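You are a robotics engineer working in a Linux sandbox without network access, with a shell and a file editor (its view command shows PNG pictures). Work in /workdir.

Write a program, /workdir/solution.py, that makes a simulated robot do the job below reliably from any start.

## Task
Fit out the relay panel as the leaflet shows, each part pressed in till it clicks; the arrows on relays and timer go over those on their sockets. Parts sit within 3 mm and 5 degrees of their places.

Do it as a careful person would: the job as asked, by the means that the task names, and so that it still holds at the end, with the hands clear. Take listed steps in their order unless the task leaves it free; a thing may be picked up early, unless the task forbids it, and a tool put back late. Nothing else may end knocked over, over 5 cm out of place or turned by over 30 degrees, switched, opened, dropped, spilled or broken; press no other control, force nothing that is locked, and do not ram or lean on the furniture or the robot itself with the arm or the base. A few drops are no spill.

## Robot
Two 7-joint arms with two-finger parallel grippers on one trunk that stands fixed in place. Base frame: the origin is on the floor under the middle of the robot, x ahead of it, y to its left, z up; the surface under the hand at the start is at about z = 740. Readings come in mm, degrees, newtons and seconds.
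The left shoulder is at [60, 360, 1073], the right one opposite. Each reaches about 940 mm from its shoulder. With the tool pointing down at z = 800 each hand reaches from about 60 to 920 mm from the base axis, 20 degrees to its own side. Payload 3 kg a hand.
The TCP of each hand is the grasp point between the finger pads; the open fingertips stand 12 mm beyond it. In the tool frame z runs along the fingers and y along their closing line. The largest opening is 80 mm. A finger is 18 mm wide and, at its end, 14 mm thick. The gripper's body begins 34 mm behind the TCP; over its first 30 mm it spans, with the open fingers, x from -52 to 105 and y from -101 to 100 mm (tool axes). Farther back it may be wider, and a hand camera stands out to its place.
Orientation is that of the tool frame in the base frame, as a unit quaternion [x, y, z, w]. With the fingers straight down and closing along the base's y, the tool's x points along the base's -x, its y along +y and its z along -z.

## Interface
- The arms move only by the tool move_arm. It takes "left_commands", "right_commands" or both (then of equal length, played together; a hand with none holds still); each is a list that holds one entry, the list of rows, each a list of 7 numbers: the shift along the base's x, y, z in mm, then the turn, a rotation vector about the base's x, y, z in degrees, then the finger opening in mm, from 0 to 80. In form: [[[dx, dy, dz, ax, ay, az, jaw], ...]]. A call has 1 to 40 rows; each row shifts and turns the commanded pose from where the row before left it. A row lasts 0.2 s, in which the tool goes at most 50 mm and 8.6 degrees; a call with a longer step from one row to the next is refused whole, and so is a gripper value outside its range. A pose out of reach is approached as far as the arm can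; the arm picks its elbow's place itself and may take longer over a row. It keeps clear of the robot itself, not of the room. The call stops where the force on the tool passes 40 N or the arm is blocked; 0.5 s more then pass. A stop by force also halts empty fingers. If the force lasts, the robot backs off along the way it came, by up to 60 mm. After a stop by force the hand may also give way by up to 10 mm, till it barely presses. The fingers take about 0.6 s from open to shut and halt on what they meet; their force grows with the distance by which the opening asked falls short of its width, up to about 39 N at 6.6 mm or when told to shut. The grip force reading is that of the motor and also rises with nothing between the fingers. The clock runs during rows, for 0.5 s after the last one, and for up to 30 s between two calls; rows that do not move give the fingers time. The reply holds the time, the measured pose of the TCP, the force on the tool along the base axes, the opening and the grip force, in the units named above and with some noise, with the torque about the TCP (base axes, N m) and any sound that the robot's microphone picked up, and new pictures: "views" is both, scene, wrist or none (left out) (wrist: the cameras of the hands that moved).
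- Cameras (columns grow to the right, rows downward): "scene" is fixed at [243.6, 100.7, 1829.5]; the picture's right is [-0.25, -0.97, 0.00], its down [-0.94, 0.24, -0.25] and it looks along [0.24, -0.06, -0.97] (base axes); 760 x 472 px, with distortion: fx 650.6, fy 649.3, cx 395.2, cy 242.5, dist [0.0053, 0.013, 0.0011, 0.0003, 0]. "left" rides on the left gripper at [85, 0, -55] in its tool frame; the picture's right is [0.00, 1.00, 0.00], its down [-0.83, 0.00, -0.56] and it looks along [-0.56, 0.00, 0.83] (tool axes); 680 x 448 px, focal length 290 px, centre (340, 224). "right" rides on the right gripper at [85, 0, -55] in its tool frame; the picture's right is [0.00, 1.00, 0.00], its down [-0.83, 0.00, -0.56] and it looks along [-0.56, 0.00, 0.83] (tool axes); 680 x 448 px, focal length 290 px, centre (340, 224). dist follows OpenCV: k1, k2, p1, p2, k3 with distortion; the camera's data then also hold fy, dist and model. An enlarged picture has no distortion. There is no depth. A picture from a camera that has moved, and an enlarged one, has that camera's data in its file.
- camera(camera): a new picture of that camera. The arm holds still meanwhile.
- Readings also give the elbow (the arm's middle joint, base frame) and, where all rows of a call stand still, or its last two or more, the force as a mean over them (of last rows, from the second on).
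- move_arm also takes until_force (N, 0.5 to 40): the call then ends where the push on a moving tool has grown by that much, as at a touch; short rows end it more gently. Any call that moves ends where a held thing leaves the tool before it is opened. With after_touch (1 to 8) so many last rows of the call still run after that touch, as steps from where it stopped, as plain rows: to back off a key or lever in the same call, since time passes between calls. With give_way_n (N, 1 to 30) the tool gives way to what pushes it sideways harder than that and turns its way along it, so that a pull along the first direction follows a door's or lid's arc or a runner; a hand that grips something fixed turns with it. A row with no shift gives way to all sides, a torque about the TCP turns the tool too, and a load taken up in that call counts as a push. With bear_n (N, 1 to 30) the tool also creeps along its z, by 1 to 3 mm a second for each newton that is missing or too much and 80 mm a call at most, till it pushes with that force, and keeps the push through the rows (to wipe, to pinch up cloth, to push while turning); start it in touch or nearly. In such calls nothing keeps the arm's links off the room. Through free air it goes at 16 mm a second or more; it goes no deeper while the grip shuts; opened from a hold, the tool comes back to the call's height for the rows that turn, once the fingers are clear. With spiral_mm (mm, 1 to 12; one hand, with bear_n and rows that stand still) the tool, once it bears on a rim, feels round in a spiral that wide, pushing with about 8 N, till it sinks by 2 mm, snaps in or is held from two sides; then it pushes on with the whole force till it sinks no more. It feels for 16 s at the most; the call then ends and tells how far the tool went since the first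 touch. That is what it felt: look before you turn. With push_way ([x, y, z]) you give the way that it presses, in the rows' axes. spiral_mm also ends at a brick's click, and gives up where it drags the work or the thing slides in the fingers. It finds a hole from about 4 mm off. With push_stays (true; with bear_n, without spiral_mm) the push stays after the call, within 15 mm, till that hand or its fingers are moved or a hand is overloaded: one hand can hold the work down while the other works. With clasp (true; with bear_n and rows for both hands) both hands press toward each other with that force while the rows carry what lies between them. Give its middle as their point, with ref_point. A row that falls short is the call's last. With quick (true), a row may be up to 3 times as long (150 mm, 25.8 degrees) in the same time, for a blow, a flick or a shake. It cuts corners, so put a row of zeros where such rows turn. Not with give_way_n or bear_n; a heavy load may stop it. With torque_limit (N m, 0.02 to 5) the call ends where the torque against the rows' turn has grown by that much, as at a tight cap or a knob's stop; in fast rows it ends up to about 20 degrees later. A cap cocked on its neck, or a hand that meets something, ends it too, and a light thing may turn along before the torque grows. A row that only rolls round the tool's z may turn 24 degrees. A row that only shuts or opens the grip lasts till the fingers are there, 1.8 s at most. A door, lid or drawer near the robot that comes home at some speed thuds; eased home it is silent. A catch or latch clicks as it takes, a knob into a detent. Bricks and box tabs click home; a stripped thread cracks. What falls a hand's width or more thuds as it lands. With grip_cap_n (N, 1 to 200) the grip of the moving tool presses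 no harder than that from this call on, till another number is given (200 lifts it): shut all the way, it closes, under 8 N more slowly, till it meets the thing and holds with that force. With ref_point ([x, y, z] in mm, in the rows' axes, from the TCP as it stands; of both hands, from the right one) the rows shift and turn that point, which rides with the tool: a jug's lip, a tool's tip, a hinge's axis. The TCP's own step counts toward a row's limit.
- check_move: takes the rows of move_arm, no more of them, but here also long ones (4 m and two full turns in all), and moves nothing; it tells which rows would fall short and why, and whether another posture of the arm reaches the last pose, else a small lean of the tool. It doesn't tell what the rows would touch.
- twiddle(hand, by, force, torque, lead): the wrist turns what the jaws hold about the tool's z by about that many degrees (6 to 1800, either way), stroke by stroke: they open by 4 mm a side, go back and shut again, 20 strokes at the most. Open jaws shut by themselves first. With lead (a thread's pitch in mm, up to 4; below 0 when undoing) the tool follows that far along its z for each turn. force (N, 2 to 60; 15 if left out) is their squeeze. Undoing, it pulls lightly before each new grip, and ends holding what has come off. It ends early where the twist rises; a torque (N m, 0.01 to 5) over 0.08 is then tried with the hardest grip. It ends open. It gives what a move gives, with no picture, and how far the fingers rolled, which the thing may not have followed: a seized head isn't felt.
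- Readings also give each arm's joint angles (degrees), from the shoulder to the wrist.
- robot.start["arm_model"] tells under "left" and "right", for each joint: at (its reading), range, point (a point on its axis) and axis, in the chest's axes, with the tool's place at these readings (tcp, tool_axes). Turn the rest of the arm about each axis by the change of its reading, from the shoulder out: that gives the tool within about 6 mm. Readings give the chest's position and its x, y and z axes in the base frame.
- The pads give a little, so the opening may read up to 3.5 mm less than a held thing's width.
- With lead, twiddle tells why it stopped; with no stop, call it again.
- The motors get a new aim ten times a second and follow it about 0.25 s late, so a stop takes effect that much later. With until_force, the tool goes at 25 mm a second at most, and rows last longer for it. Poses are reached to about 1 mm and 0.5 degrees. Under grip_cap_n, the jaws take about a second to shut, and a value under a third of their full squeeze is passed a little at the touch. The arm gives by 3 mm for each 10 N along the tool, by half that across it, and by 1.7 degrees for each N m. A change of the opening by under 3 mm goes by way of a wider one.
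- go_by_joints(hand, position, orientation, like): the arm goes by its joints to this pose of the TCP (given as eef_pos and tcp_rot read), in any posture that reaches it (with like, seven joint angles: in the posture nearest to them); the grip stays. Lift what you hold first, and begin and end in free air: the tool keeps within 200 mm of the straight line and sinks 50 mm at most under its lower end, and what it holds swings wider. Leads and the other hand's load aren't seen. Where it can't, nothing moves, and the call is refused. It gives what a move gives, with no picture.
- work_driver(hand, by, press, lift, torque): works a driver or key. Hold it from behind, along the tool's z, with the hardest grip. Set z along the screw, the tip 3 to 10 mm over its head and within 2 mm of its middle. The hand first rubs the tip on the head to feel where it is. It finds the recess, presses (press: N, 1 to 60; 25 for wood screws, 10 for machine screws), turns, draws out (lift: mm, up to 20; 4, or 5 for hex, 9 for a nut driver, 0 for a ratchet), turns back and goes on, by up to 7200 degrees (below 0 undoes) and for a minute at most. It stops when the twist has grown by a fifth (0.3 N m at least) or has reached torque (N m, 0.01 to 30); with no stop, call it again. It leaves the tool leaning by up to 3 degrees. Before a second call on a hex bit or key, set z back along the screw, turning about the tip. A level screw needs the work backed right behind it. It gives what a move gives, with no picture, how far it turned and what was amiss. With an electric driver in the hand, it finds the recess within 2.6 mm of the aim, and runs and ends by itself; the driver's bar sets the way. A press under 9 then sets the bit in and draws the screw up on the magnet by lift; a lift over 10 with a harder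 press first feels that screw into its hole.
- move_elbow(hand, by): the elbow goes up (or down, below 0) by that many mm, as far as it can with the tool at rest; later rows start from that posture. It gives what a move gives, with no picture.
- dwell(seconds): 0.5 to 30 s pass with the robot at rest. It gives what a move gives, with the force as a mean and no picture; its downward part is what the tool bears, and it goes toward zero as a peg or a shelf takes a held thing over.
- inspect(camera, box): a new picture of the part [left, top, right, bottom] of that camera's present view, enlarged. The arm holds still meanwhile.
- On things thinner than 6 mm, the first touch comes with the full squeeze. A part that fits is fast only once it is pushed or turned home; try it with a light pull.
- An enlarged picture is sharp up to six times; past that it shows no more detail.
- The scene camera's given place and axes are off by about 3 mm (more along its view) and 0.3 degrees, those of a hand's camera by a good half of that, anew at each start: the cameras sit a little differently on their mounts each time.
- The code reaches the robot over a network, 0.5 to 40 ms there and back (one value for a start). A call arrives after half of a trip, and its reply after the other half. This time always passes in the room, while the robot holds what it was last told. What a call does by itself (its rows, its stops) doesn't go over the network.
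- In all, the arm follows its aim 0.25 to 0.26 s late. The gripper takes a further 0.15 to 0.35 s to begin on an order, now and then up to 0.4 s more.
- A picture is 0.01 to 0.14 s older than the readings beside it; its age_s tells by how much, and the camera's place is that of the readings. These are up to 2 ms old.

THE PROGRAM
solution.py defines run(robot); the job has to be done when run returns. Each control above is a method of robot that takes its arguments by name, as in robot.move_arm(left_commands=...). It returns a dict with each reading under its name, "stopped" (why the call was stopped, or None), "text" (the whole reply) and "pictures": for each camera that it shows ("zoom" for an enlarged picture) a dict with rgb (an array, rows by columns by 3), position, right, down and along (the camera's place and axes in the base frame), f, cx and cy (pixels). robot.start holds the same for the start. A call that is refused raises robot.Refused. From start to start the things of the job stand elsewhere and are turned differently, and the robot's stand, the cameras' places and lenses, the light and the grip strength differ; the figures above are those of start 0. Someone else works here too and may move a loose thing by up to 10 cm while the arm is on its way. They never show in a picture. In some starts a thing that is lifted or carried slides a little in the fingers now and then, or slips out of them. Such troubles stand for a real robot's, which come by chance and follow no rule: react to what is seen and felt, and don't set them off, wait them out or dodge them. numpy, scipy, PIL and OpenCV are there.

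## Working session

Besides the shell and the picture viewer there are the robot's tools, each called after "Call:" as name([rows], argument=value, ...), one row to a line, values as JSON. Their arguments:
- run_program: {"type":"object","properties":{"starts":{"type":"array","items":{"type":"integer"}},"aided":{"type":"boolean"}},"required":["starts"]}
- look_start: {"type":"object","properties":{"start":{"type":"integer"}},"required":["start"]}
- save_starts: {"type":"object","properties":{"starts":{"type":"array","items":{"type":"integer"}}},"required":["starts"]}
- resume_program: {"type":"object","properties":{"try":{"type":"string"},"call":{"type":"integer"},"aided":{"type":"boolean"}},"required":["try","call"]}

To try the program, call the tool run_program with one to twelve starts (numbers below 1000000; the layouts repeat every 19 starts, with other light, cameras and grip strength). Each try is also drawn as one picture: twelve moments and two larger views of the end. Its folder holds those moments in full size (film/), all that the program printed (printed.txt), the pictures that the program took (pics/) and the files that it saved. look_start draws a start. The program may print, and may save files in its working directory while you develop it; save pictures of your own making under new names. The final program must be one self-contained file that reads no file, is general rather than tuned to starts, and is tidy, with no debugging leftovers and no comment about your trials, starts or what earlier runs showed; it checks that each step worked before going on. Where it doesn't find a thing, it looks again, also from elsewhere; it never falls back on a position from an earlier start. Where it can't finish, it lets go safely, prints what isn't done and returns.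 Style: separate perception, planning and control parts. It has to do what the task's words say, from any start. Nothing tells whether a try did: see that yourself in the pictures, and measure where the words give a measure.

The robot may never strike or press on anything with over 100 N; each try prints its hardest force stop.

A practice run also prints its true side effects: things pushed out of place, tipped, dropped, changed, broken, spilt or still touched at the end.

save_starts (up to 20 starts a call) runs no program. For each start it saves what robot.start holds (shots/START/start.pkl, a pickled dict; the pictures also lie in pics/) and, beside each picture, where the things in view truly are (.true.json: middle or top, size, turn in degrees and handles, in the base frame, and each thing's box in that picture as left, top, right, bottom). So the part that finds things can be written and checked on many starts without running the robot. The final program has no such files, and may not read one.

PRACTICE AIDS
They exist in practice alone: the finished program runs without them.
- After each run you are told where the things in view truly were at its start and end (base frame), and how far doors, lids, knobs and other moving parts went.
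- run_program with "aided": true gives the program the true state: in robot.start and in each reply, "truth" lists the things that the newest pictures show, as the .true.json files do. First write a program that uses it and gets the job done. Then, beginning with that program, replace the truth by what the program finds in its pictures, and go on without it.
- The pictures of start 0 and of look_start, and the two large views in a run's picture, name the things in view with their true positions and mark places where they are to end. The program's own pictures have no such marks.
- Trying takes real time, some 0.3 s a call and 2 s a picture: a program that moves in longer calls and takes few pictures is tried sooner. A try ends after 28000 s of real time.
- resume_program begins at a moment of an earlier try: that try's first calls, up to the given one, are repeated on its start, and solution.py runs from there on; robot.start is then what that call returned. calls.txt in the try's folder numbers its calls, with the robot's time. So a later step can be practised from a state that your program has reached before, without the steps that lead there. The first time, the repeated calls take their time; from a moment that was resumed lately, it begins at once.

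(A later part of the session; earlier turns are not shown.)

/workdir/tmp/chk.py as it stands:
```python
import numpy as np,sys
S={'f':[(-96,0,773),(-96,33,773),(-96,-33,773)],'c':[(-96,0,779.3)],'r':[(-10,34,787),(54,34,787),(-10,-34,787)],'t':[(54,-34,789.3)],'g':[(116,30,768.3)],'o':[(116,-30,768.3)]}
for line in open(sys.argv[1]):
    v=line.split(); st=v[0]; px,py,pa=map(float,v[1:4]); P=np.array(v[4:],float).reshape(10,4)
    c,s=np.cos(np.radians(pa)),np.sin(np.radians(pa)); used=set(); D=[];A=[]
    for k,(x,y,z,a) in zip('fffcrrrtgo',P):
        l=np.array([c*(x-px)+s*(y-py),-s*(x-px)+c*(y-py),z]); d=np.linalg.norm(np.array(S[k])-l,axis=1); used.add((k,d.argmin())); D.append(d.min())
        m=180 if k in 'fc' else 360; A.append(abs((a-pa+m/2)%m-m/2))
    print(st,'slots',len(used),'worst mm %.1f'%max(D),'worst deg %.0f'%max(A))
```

View /workdir/tmp/m.png

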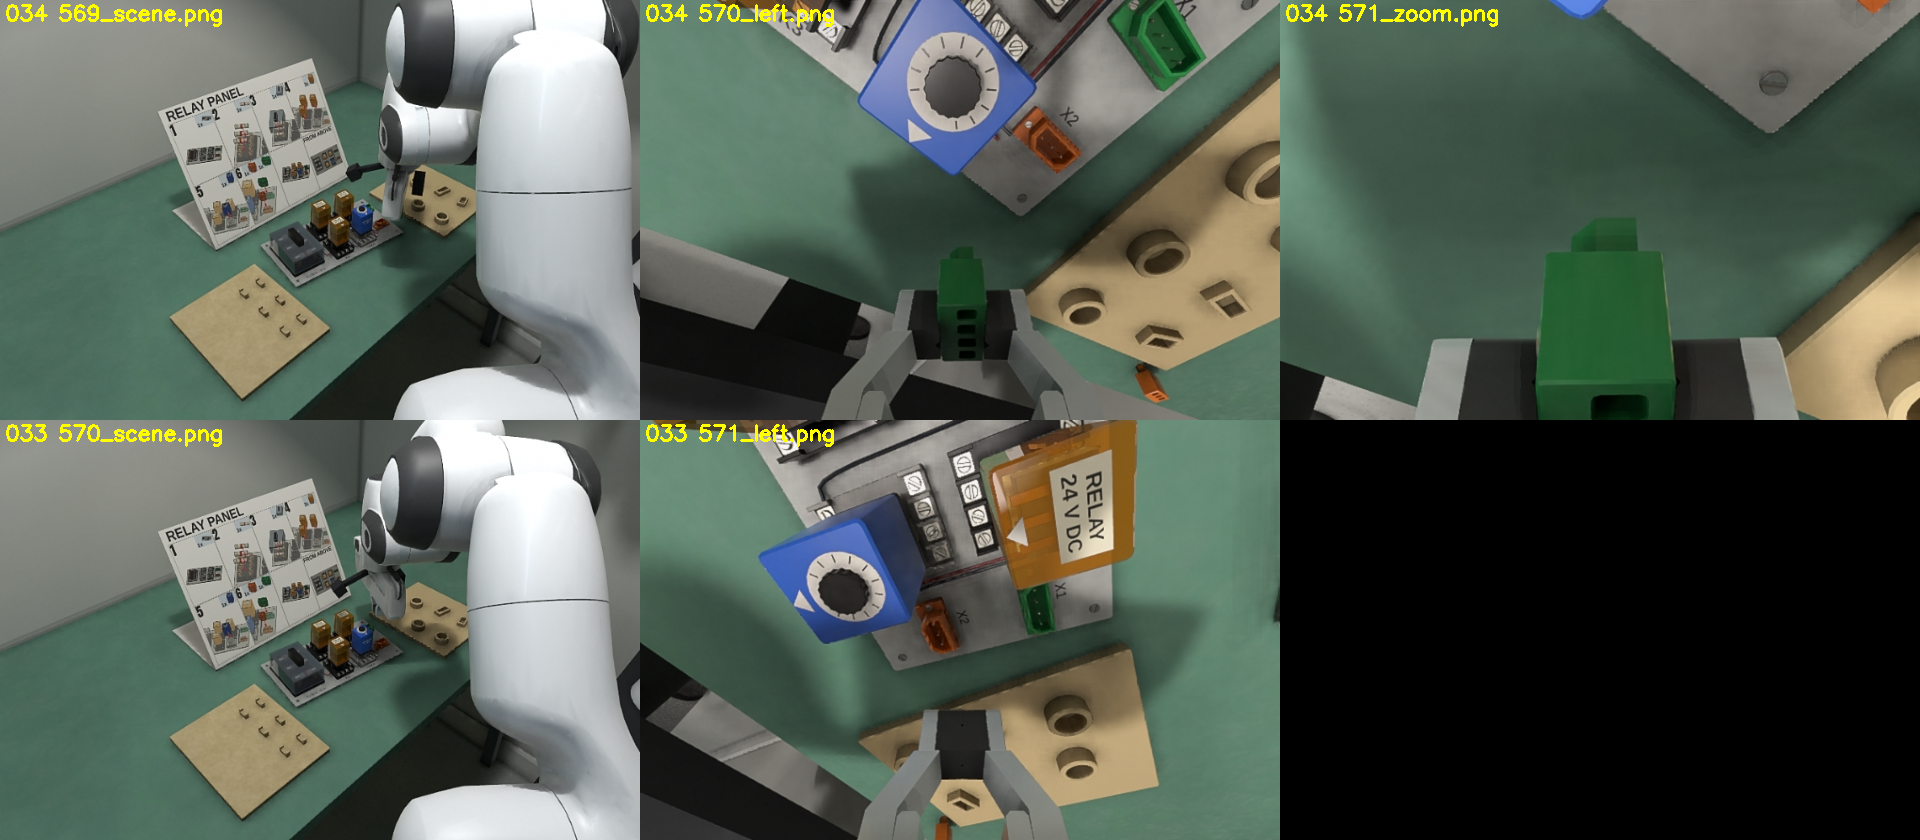

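```bash
cd /workdir && cat > tmp/probe.py <<'EOF'
import numpy as np
CAP = __CAP__
def run(robot):
    rng = np.random.default_rng()
    row = [6.6 + rng.normal() * 0.6, -1.9 + rng.normal() * 0.6, 0, 0, 0, 3.0, 0.0]
    opts = {"grip_cap_n": CAP} if CAP else {}
    r = robot.move_arm(left_commands=[[row] * 16], **opts)
    print("cap", CAP, r["left_eef_pos"], r["left_width"], [l[:50] for l in r["text"].splitlines() if l.startswith(("heard", "stop"))])
    robot.move_arm(left_commands=[[[-8, 0, 20, 0, 0, 0, 0.0]] * 10])
    for cam in ("scene", "left"):
        r = robot.camera(camera=cam)
        print([(t["centre"], t["tilt"]) for t in r.get("truth", []) if "green" in str(t)])
    raise SystemExit("probe only")
EOF
sed 's/__CAP__/0/' tmp/probe.py > solution.py
```

```text
(no output)
```

Call:
resume_program(try="032_start218", call=517, aided=true)

```text
start 218: the program crashed; ended at 751 s after 4 calls; force stops 0; side effects: rp green is still touched; picture: runs/035_start218/film.png
truly, at the start (base frame, mm): relay panel middle [632.0, 44.0, 759.0], turned -99.0 degrees; cartridge fuse middle [504.0, 72.0, 747.0], turned -94.0 degrees; cartridge fuse middle [508.0, 399.0, 757.0], turned -102.0 degrees; cartridge fuse middle [687.0, 314.0, 757.0], turned 95.0 degrees; fuse cover middle [600.0, 441.0, 773.0], turned 37.0 degrees; amber relay middle [591.0, -261.0, 774.0], turned 177.0 degrees; amber relay middle [581.0, -328.0, 781.0], turned 152.0 degrees; amber relay middle [493.0, -299.0, 781.0], turned 108.0 degrees; blue timer middle [727.0, -227.0, 774.0], turned -141.0 degrees; green terminal plug middle [436.0, -20.0, 754.0], turned 169.0 degrees; orange terminal plug middle [440.0, -334.0, 755.0], turned -103.0 degrees; relay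 board middle [574.0, -240.0, 752.0], turned -90.0 degrees; fuse board middle [574.0, 320.0, 750.0], turned -90.0 degrees
truly, at the end (base frame, mm): relay panel middle [632.0, 43.0, 759.0], turned -99.0 degrees; cartridge fuse middle [680.0, 133.0, 773.0], turned -99.0 degrees; cartridge fuse middle [647.0, 138.0, 773.0], turned -99.0 degrees; cartridge fuse middle [614.0, 143.0, 773.0], turned 81.0 degrees; fuse cover middle [647.0, 138.0, 779.0], turned 81.0 degrees; amber relay middle [600.0, 59.0, 787.0], turned -99.0 degrees; amber relay middle [667.0, 48.0, 787.0], turned -99.0 degrees; amber relay middle [657.0, -15.0, 787.0], turned -99.0 degrees; blue timer middle [590.0, -5.0, 789.0], turned -99.0 degrees; green terminal plug middle [556.0, -88.0, 1028.0], turned -100.0 degrees; orange terminal plug middle [440.0, -334.0, 755.0], turned -103.0 degrees; relay board middle [574.0, -240.0, 752.0], turned -90.0 degrees; relay panel leaflet middle [876.0, 42.0, 873.0], turned -91.0 degrees
cap 0 [636.2, -86.9, 838.3] 14.0 []
[([556.0, -88.0, 1028.0], 1)]
[([556.0, -88.0, 1028.0], 1)]
probe only
```

Call:
resume_program(try="032_start218", call=517, aided=true)

```text
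start 218: the program crashed; ended at 751 s after 4 calls; force stops 0; side effects: rp green is still touched; picture: runs/036_start218/film.png
truly, at the start (base frame, mm): relay panel middle [632.0, 44.0, 759.0], turned -99.0 degrees; cartridge fuse middle [504.0, 72.0, 747.0], turned -94.0 degrees; cartridge fuse middle [508.0, 399.0, 757.0], turned -102.0 degrees; cartridge fuse middle [687.0, 314.0, 757.0], turned 95.0 degrees; fuse cover middle [600.0, 441.0, 773.0], turned 37.0 degrees; amber relay middle [591.0, -261.0, 774.0], turned 177.0 degrees; amber relay middle [581.0, -328.0, 781.0], turned 152.0 degrees; amber relay middle [493.0, -299.0, 781.0], turned 108.0 degrees; blue timer middle [727.0, -227.0, 774.0], turned -141.0 degrees; green terminal plug middle [436.0, -20.0, 754.0], turned 169.0 degrees; orange terminal plug middle [440.0, -334.0, 755.0], turned -103.0 degrees; relay board middle [574.0, -240.0, 752.0], turned -90.0 degrees; fuse board middle [574.0, 320.0, 750.0], turned -90.0 degrees
truly, at the end (base frame, mm): relay panel middle [632.0, 43.0, 759.0], turned -99.0 degrees; cartridge fuse middle [680.0, 133.0, 773.0], turned -99.0 degrees; cartridge fuse middle [647.0, 138.0, 773.0], turned -99.0 degrees; cartridge fuse middle [614.0, 143.0, 773.0], turned 81.0 degrees; fuse cover middle [647.0, 138.0, 779.0], turned 81.0 degrees; amber relay middle [600.0, 59.0, 787.0], turned -99.0 degrees; amber relay middle [667.0, 48.0, 787.0], turned -99.0 degrees; amber relay middle [657.0, -15.0, 787.0], turned -99.0 degrees; blue timer middle [590.0, -5.0, 789.0], turned -99.0 degrees; green terminal plug middle [561.0, -78.0, 1027.0], turned -100.0 degrees; orange terminal plug middle [440.0, -334.0, 755.0], turned -103.0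 degrees; relay board middle [574.0, -240.0, 752.0], turned -90.0 degrees; relay panel leaflet middle [876.0, 42.0, 873.0], turned -91.0 degrees
cap 0 [640.9, -77.8, 839.1] 14.0 []
[([562.0, -78.0, 1027.0], 1)]
[([561.0, -78.0, 1027.0], 1)]
probe only
```

Call:
resume_program(try="032_start218", call=517, aided=true)

```text
start 218: the program crashed; ended at 751 s after 4 calls; force stops 0; side effects: rp green is still touched; picture: runs/037_start218/film.png
truly, at the start (base frame, mm): relay panel middle [632.0, 44.0, 759.0], turned -99.0 degrees; cartridge fuse middle [504.0, 72.0, 747.0], turned -94.0 degrees; cartridge fuse middle [508.0, 399.0, 757.0], turned -102.0 degrees; cartridge fuse middle [687.0, 314.0, 757.0], turned 95.0 degrees; fuse cover middle [600.0, 441.0, 773.0], turned 37.0 degrees; amber relay middle [591.0, -261.0, 774.0], turned 177.0 degrees; amber relay middle [581.0, -328.0, 781.0], turned 152.0 degrees; amber relay middle [493.0, -299.0, 781.0], turned 108.0 degrees; blue timer middle [727.0, -227.0, 774.0], turned -141.0 degrees; green terminal plug middle [436.0, -20.0, 754.0], turned 169.0 degrees; orange terminal plug middle [440.0, -334.0, 755.0], turned -103.0 degrees; relay board middle [574.0, -240.0, 752.0], turned -90.0 degrees; fuse board middle [574.0, 320.0, 750.0], turned -90.0 degrees
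truly, at the end (base frame, mm): relay panel middle [632.0, 43.0, 759.0], turned -99.0 degrees; cartridge fuse middle [680.0, 133.0, 773.0], turned -99.0 degrees; cartridge fuse middle [647.0, 138.0, 773.0], turned -99.0 degrees; cartridge fuse middle [614.0, 143.0, 773.0], turned 81.0 degrees; fuse cover middle [647.0, 138.0, 779.0], turned 81.0 degrees; amber relay middle [600.0, 59.0, 787.0], turned -99.0 degrees; amber relay middle [667.0, 48.0, 787.0], turned -99.0 degrees; amber relay middle [657.0, -15.0, 787.0], turned -99.0 degrees; blue timer middle [590.0, -5.0, 789.0], turned -99.0 degrees; green terminal plug middle [567.0, -73.0, 1027.0], turned -100.0 degrees; orange terminal plug middle [440.0, -334.0, 755.0], turned -103.0 degrees; relay board middle [574.0, -240.0, 752.0], turned -90.0 degrees; relay panel leaflet middle [876.0, 42.0, 873.0], turned -91.0 degrees
cap 0 [647.4, -73.0, 838.0] 14.0 []
[([567.0, -73.0, 1027.0], 1)]
[([567.0, -73.0, 1027.0], 1)]
probe only
```

```bash
cd /workdir && sed 's/__CAP__/6/' tmp/probe.py > solution.py
```

```text
(no output)
```

Call:
resume_program(try="032_start218", call=517, aided=true)

```text
start 218: the program crashed; ended at 750 s after 4 calls; force stops 0; side effects: none; picture: runs/038_start218/film.png
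truly, at the start (base frame, mm): relay panel middle [632.0, 44.0, 759.0], turned -99.0 degrees; cartridge fuse middle [504.0, 72.0, 747.0], turned -94.0 degrees; cartridge fuse middle [508.0, 399.0, 757.0], turned -102.0 degrees; cartridge fuse middle [687.0, 314.0, 757.0], turned 95.0 degrees; fuse cover middle [600.0, 441.0, 773.0], turned 37.0 degrees; amber relay middle [591.0, -261.0, 774.0], turned 177.0 degrees; amber relay middle [581.0, -328.0, 781.0], turned 152.0 degrees; amber relay middle [493.0, -299.0, 781.0], turned 108.0 degrees; blue timer middle [727.0, -227.0, 774.0], turned -141.0 degrees; green terminal plug middle [436.0, -20.0, 754.0], turned 169.0 degrees; orange terminal plug middle [440.0, -334.0, 755.0], turned -103.0 degrees; relay board middle [574.0, -240.0, 752.0], turned -90.0 degrees; fuse board middle [574.0, 320.0, 750.0], turned -90.0 degrees
truly, at the end (base frame, mm): relay panel middle [632.0, 43.0, 759.0], turned -99.0 degrees; cartridge fuse middle [680.0, 133.0, 773.0], turned -99.0 degrees; cartridge fuse middle [647.0, 138.0, 773.0], turned -99.0 degrees; cartridge fuse middle [614.0, 143.0, 773.0], turned 81.0 degrees; fuse cover middle [647.0, 138.0, 779.0], turned 81.0 degrees; amber relay middle [600.0, 59.0, 787.0], turned -99.0 degrees; amber relay middle [667.0, 48.0, 787.0], turned -99.0 degrees; amber relay middle [657.0, -15.0, 787.0], turned -99.0 degrees; blue timer middle [590.0, -5.0, 789.0], turned -99.0 degrees; green terminal plug middle [629.0, -51.0, 767.0], turned 80.0 degrees; orange terminal plug middle [440.0, -334.0, 755.0], turned -103.0 degrees; relay board middle [574.0, -240.0, 752.0], turned -90.0 degrees; relay panel leaflet middle [876.0, 42.0, 873.0], turned -91.0 degrees
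cap 6 [626.8, -95.3, 838.5] 14.8 []
[([629.0, -51.0, 767.0], 151)]
[([629.0, -51.0, 767.0], 151)]
probe only
```

Call:
resume_program(try="032_start218", call=517, aided=true)

```text
start 218: the program crashed; ended at 751 s after 4 calls; force stops 0; side effects: rp green is still touched; picture: runs/039_start218/film.png
truly, at the start (base frame, mm): relay panel middle [632.0, 44.0, 759.0], turned -99.0 degrees; cartridge fuse middle [504.0, 72.0, 747.0], turned -94.0 degrees; cartridge fuse middle [508.0, 399.0, 757.0], turned -102.0 degrees; cartridge fuse middle [687.0, 314.0, 757.0], turned 95.0 degrees; fuse cover middle [600.0, 441.0, 773.0], turned 37.0 degrees; amber relay middle [591.0, -261.0, 774.0], turned 177.0 degrees; amber relay middle [581.0, -328.0, 781.0], turned 152.0 degrees; amber relay middle [493.0, -299.0, 781.0], turned 108.0 degrees; blue timer middle [727.0, -227.0, 774.0], turned -141.0 degrees; green terminal plug middle [436.0, -20.0, 754.0], turned 169.0 degrees; orange terminal plug middle [440.0, -334.0, 755.0], turned -103.0 degrees; relay board middle [574.0, -240.0, 752.0], turned -90.0 degrees; fuse board middle [574.0, 320.0, 750.0], turned -90.0 degrees
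truly, at the end (base frame, mm): relay panel middle [632.0, 43.0, 759.0], turned -99.0 degrees; cartridge fuse middle [680.0, 133.0, 773.0], turned -99.0 degrees; cartridge fuse middle [647.0, 138.0, 773.0], turned -99.0 degrees; cartridge fuse middle [614.0, 143.0, 773.0], turned 81.0 degrees; fuse cover middle [647.0, 138.0, 779.0], turned 81.0 degrees; amber relay middle [600.0, 59.0, 787.0], turned -99.0 degrees; amber relay middle [667.0, 48.0, 787.0], turned -99.0 degrees; amber relay middle [657.0, -15.0, 787.0], turned -99.0 degrees; blue timer middle [590.0, -5.0, 789.0], turned -99.0 degrees; green terminal plug middle [559.0, -51.0, 1024.0], turned -100.0 degrees; orange terminal plug middle [440.0, -334.0, 755.0], turned -103.0 degrees; relay board middle [574.0, -240.0, 752.0], turned -90.0 degrees; relay panel leaflet middle [876.0, 42.0, 873.0], turned -91.0 degrees
cap 6 [639.9, -50.5, 839.0] 14.7 []
[([559.0, -51.0, 1024.0], 1)]
[([559.0, -51.0, 1024.0], 1)]
probe only
```

Call:
resume_program(try="032_start218", call=517, aided=true)

```text
start 218: the program crashed; ended at 751 s after 4 calls; force stops 0; side effects: rp green is still touched; picture: runs/040_start218/film.png
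truly, at the start (base frame, mm): relay panel middle [632.0, 44.0, 759.0], turned -99.0 degrees; cartridge fuse middle [504.0, 72.0, 747.0], turned -94.0 degrees; cartridge fuse middle [508.0, 399.0, 757.0], turned -102.0 degrees; cartridge fuse middle [687.0, 314.0, 757.0], turned 95.0 degrees; fuse cover middle [600.0, 441.0, 773.0], turned 37.0 degrees; amber relay middle [591.0, -261.0, 774.0], turned 177.0 degrees; amber relay middle [581.0, -328.0, 781.0], turned 152.0 degrees; amber relay middle [493.0, -299.0, 781.0], turned 108.0 degrees; blue timer middle [727.0, -227.0, 774.0], turned -141.0 degrees; green terminal plug middle [436.0, -20.0, 754.0], turned 169.0 degrees; orange terminal plug middle [440.0, -334.0, 755.0], turned -103.0 degrees; relay board middle [574.0, -240.0, 752.0], turned -90.0 degrees; fuse board middle [574.0, 320.0, 750.0], turned -90.0 degrees
truly, at the end (base frame, mm): relay panel middle [632.0, 43.0, 759.0], turned -99.0 degrees; cartridge fuse middle [680.0, 133.0, 773.0], turned -99.0 degrees; cartridge fuse middle [647.0, 138.0, 773.0], turned -99.0 degrees; cartridge fuse middle [614.0, 143.0, 773.0], turned 81.0 degrees; fuse cover middle [647.0, 138.0, 779.0], turned 81.0 degrees; amber relay middle [600.0, 59.0, 787.0], turned -99.0 degrees; amber relay middle [667.0, 48.0, 787.0], turned -99.0 degrees; amber relay middle [657.0, -15.0, 787.0], turned -99.0 degrees; blue timer middle [590.0, -5.0, 789.0], turned -99.0 degrees; green terminal plug middle [559.0, -63.0, 1027.0], turned -100.0 degrees; orange terminal plug middle [440.0, -334.0, 755.0], turned -103.0 degrees; relay board middle [574.0, -240.0, 752.0], turned -90.0 degrees; relay panel leaflet middle [876.0, 42.0, 873.0], turned -91.0 degrees
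cap 6 [639.8, -63.5, 838.5] 14.8 []
[([559.0, -63.0, 1027.0], 1)]
[([559.0, -63.0, 1027.0], 1)]
probe only
```

```bash
cd /workdir && cp tmp/final_v2.py solution.py
```

```text
(no output)
```

```bash
cd /workdir && cat tmp/scat.py; python3 tmp/scat.py 2>&1 | tail -80 | cut -c1-150; grep -n -i -B2 -A22 "inject" src/dev*.py build.py 2>/dev/null | head -90
```

```text
import re,glob,numpy as np
rows=[]
for f in sorted(glob.glob('/workdir/runs/0[12]*/log.txt')):
    L=open(f).read().split('\n'); pos=None; inj=-99; pick=None
    for i,l in enumerate(L):
        m=re.search(r'-> (\[.*?\]) F',l)
        if m: pos=np.array(eval(m.group(1)))
        if l.startswith('INJECT'): inj=i
        m=re.match(r'> pick Move\((.*?)@(\[.*?\])y\S+?t(\S+) ',l)
        if m: pick=(m.group(1),np.array(eval(m.group(2))),float(m.group(3)),'PINCH' in l)
        if 'is out of the fingers' in l and pick and not pick[3]:
            for l2 in L[i:i+80]:
                m=re.match(r'< find \(S\('+pick[0]+r'@(\[.*?\])y\S+?t(\S+) ',l2)
                if m or l2.startswith('> choose'): break
            q=np.array(eval(m.group(1))) if m else None
            lift=np.linalg.norm((pos-pick[1])[:2])<25
            rows.append(('inj' if i-inj<12 else 'lift' if lift else 'carry',pick[0],f.split('/')[-2],round(pos[2]),pick[2],None if q is None else round(np.linalg.norm((q-pos)[:2])),m and m.group(2)))
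for r in sorted(rows,key=lambda r:r[:2]):
    if r[0]!='inj': print(*r)
for k in ('fuse','fuse cover','relay','timer','green plug','orange plug'): print('inj',k,sorted(r[5] for r in rows if r[0]=='inj' and r[1]==k and r[5] is not None))
carry fuse cover 027_start122 829 180.0 26 180.0
carry fuse cover 028_start127 860 0.0 46 0.0
carry green plug 022_start76 806 0.0 7 161.6
carry green plug 023_start92 836 90.0 3 0.0
carry green plug 028_start129 838 0.0 38 0.0
carry green plug 028_start130 825 90.0 8 90.0
carry green plug 029_start137 837 90.0 32 90.0
carry green plug 029_start143 838 90.0 56 180.0
carry orange plug 022_start71 838 0.0 23 0.0
carry orange plug 022_start74 868 0.0 None None
carry orange plug 027_start122 828 180.0 170 90.0
carry relay 022_start81 871 0.0 56 72.0
carry relay 028_start127 832 90.0 3 90.0
carry relay 028_start129 860 0.0 60 90.0
carry relay 029_start133 871 0.0 60 90.0
carry relay 029_start137 854 0.0 69 90.0
carry timer 021_start57 851 0.0 1 0.0
carry timer 023_start86 835 90.0 13 90.0
carry timer 023_start86 830 0.0 39 90.0
carry timer 023_start96 864 0.0 37 90.0
carry timer 028_start131 823 94.7 34 70.3
lift fuse cover 027_start122 817 90.0 46 180.0
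lift fuse cover 028_start128 822 0.0 9 0.0
lift relay 021_start57 832 90.0 9 90.0
lift relay 021_start58 833 90.0 None None
lift relay 022_start75 803 90.0 15 87.4
lift relay 022_start76 841 0.0 40 90.0
lift relay 024_start98 819 0.0 48 90.0
lift relay 024_start98 836 90.0 15 90.0
lift relay 027_start121 847 180.0 67 90.0
lift relay 028_start127 839 90.0 5 90.0
lift relay 029_start137 835 90.0 55 90.0
lift relay 029_start138 833 90.0 116 90.0
inj fuse [6, 6, 11, 11, 12, 14, 15, 17, 18, 18, 19, 19, 19, 22, 23, 24, 29, 30, 30, 31, 31, 34, 35, 45, 47, 50, 52, 53, 57, 64, 66, 67, 89, 96, 118, 1
inj fuse cover [2, 5, 19, 25, 25, 28, 35, 46, 51, 52, 54, 57, 176]
inj relay [1, 6, 9, 17, 22, 23, 24, 26, 26, 28, 28, 29, 29, 35, 40, 41, 47, 48, 50, 64, 70, 71, 71, 77, 77, 90, 100, 102, 103, 104, 106, 127, 129, 142
inj timer [7, 11, 11, 16, 16, 20, 26, 39, 39, 51, 53, 55, 120]
inj green plug [13, 13, 16, 25, 26, 46, 107, 108, 126, 173, 215]
inj orange plug [11, 16, 20, 22, 32, 37, 93]
build.py-4-a=sys.argv+[0,0,0,0,0]
build.py-5-if 'dev' in sys.argv:
build.py:6:    s+=f'\nINJECT, SEED = {a[2]}, {a[3]}\n'+open('/workdir/tmp/hook.py').read()
build.py-7-    if a[4]:
build.py-8-        f=open(f'/workdir/runs/{a[4]}/states.pkl','rb'); S=[]
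build.py-9-        while True:
build.py-10-            try: S.append(pickle.load(f))
build.py-11-            except Exception: break
build.py-12-        print([(k,st['n']) for k,st in S if abs(st['n']-int(a[5]))<60])
build.py-13-        st=[st for k,st in S if st['n']<=int(a[5])][-1]; print('state of call',st['n'])
build.py-14-        s+=f'\nimport base64\nST = pickle.loads(base64.b64decode({base64.b64encode(pickle.dumps(st))!r}))\n'+'''
build.py-15-def _prepare(job):
build.py-16-    K = {k.name: k for kinds, _ in INVENTORY for k in kinds}; w = job.world
build.py-17-    w.table = ST['table']; w.things = [Thing(K[k], p) for k, p in ST['things']]
build.py-18-    w.seated = {sl: w.things[ST['seated'][sl.name]] for sl in SLOTS if sl.name in ST['seated']}
build.py-19-    job.reaches['right'].wall = w.table[:, 1].min()
build.py-20-    for h, arm in job.arms.items():
build.py-21-        arm.mount, arm.tone, arm.camera_offsets = ST['mounts'][h], ST['tones'][h], [ST['offsets'][h]] * 30
build.py-22-        arm.jaw = arm.width
build.py-23-        if gap_between(arm.pose, arm.rest)[0] > 20: job.arm = arm
build.py-24-    job.find_everything()
build.py-25-def _do(job):
build.py-26-    job.prepare()
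build.py-27-    for slot in SLOTS:
build.py-28-        if slot not in job.world.seated: job.fill(slot)
```

```bash
cd /workdir && cat > tmp/end032.txt <<'EOF'
212 603 -60 -90 603 36 773 -90 570 36 773 -90 636 36 773 90 603 36 779 -90 569 -50 787 -90 637 -50 787 -90 638 -114 787 -90 570 -114 789 -90 634 -176 768 -89 574 -176 767 -90
213 533 -64 -85 524 31 773 -85 557 34 773 -85 492 28 773 95 524 31 779 95 566 -51 787 -85 498 -57 787 -85 571 -115 787 -85 503 -121 789 -85 572 -177 768 -85 513 -183 768 -85
214 514 44 -92 517 140 773 88 484 141 773 88 550 138 773 88 517 140 779 -92 548 53 787 -91 546 -11 787 -91 480 55 787 -92 478 -9 789 -91 540 -73 768 -92 480 -71 768 -92
215 496 91 -164 578 149 773 16 588 118 773 -164 597 86 773 16 588 118 779 -164 496 127 787 -164 515 61 787 -164 453 43 787 -164 434 109 789 -164 393 30 767 -164 376 88 767 -164
216 670 -21 -101 655 79 773 79 688 73 773 79 720 67 773 79 688 74 779 -101 694 -80 787 -101 705 -17 787 -101 639 -5 787 -101 627 -67 789 -101 678 -140 767 -101 619 -129 768 -101
217 608 48 -89 606 144 773 91 639 144 773 -89 573 143 773 91 606 144 779 -89 573 58 787 -89 641 59 787 -89 643 -5 787 -88 575 -6 789 -89 640 -67 768 -89 580 -68 768 -89
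219 634 -15 -89 666 81 773 91 633 81 773 91 600 80 773 91 633 81 779 91 669 -68 787 -89 668 -4 787 -90 600 -5 787 -90 601 -69 789 -89 665 -130 768 -89 605 -131 768 -89
220 639 -99 -87 668 -2 773 -87 602 -4 773 93 635 -3 773 -87 635 -3 779 93 676 -151 787 -88 673 -87 787 -88 605 -90 787 -87 608 -154 789 -87 675 -213 768 -87 615 -216 768 -87
221 509 84 -88 539 182 773 92 506 179 773 92 473 178 773 -88 506 180 779 -88 475 93 787 -88 545 31 787 -88 543 95 787 -88 477 29 789 -88 543 -31 767 -88 483 -33 767 -88
222 608 26 11 520 -25 773 11 514 8 773 11 508 40 773 -169 513 8 779 11 591 58 787 11 654 70 787 12 604 -9 787 11 667 3 789 11 716 78 767 11 728 19 767 12
223 664 -92 173 764 -71 773 173 760 -104 773 173 756 -136 773 173 759 -103 779 -7 670 -127 787 173 606 -119 787 173 678 -59 787 173 615 -51 789 173 546 -107 768 173 553 -47 767 173
EOF
python3 tmp/chk.py tmp/end032.txt; grep -c "out of the fingers" runs/030_*/printed.txt runs/032_*/printed.txt | grep -v ":0"; grep -h -v -E ": home|All parts" runs/030_*/printed.txt runs/032_*/printed.txt | sed 's/^[^:]*: //' | sort | uniq -c; cmp solution.py runs/032_start223/solution.py && cmp solution.py runs/030_start200/solution.py && echo "delivered == tested"
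```

```text
212 slots 10 worst mm 1.6 worst deg 1
213 slots 10 worst mm 1.0 worst deg 0
214 slots 10 worst mm 0.9 worst deg 1
215 slots 10 worst mm 1.3 worst deg 0
216 slots 10 worst mm 1.6 worst deg 0
217 slots 10 worst mm 1.0 worst deg 1
219 slots 10 worst mm 1.2 worst deg 1
220 slots 10 worst mm 1.3 worst deg 1
221 slots 10 worst mm 1.3 worst deg 0
222 slots 10 worst mm 1.4 worst deg 1
223 slots 10 worst mm 1.8 worst deg 0
runs/030_start202/printed.txt:1
runs/030_start205/printed.txt:1
runs/032_start212/printed.txt:1
runs/032_start215/printed.txt:1
runs/032_start216/printed.txt:2
runs/032_start218/printed.txt:1
runs/032_start220/printed.txt:1
runs/032_start221/printed.txt:4
runs/032_start223/printed.txt:2
      1 The fuse cover is out of the fingers.
      1 The fuse is out of the fingers.
      7 The green plug is out of the fingers.
      1 The orange plug is out of the fingers.
      4 The relay is out of the fingers.
      1 green plug X1, orange plug X2
      7 no green plug is found
      7 no relay is found
      1 relay K3, timer, green plug X1, orange plug X2
      1 the fingers caught on something
      1 the fuse cover is not in the fingers
      1 the green plug X1 could not be fitted
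      1 the green plug is not in the fingers
     11 the part left the fingers on the way
      1 the relay K3 could not be fitted
      1 the relay is not in the fingers
      1 the timer is not in the fingers
      9 things do not lie as they did
delivered == tested
```

View /workdir/runs/032_start221/film.png

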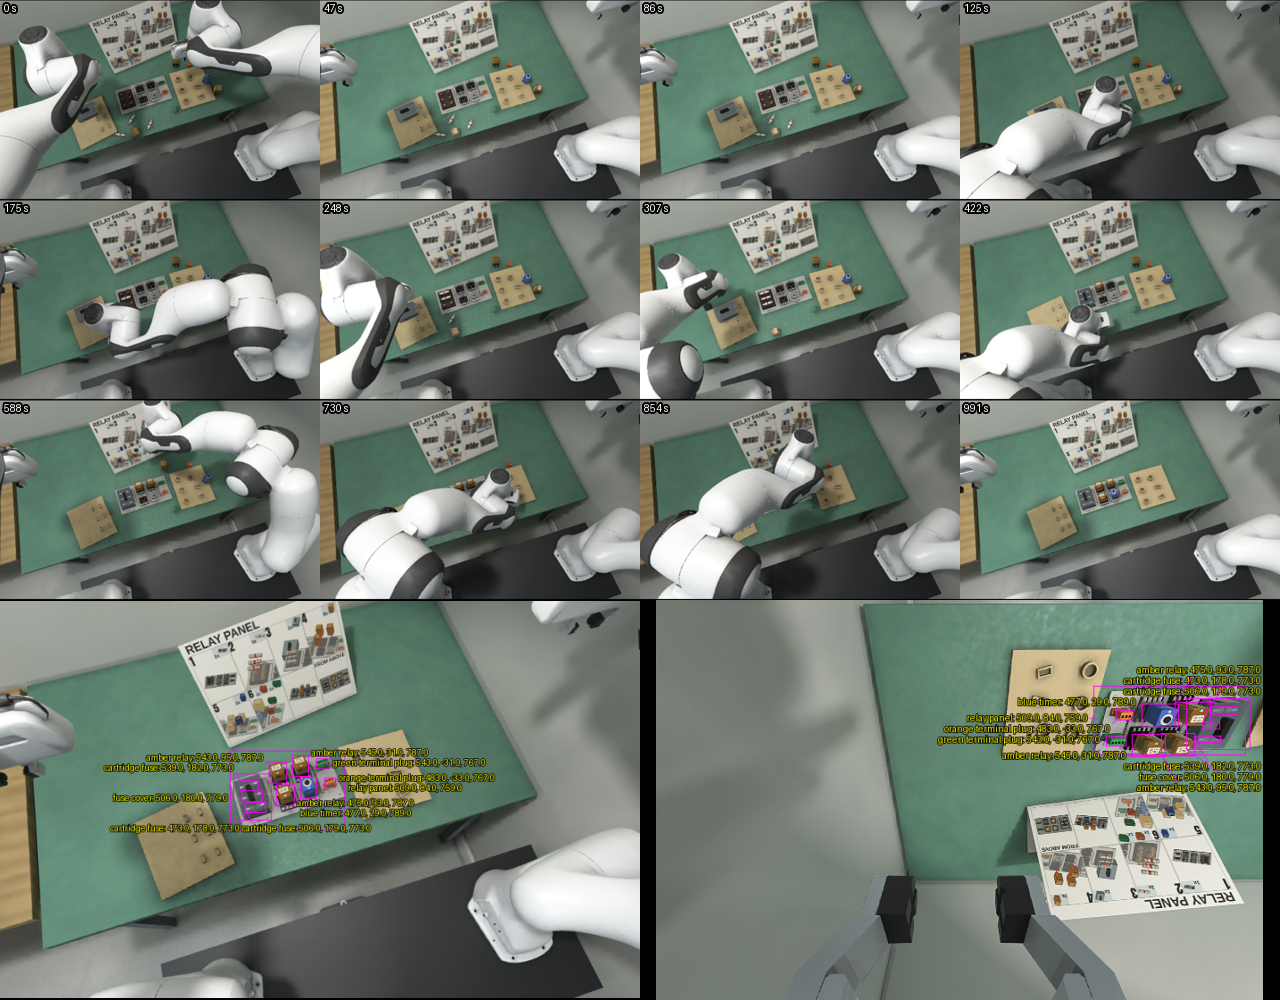

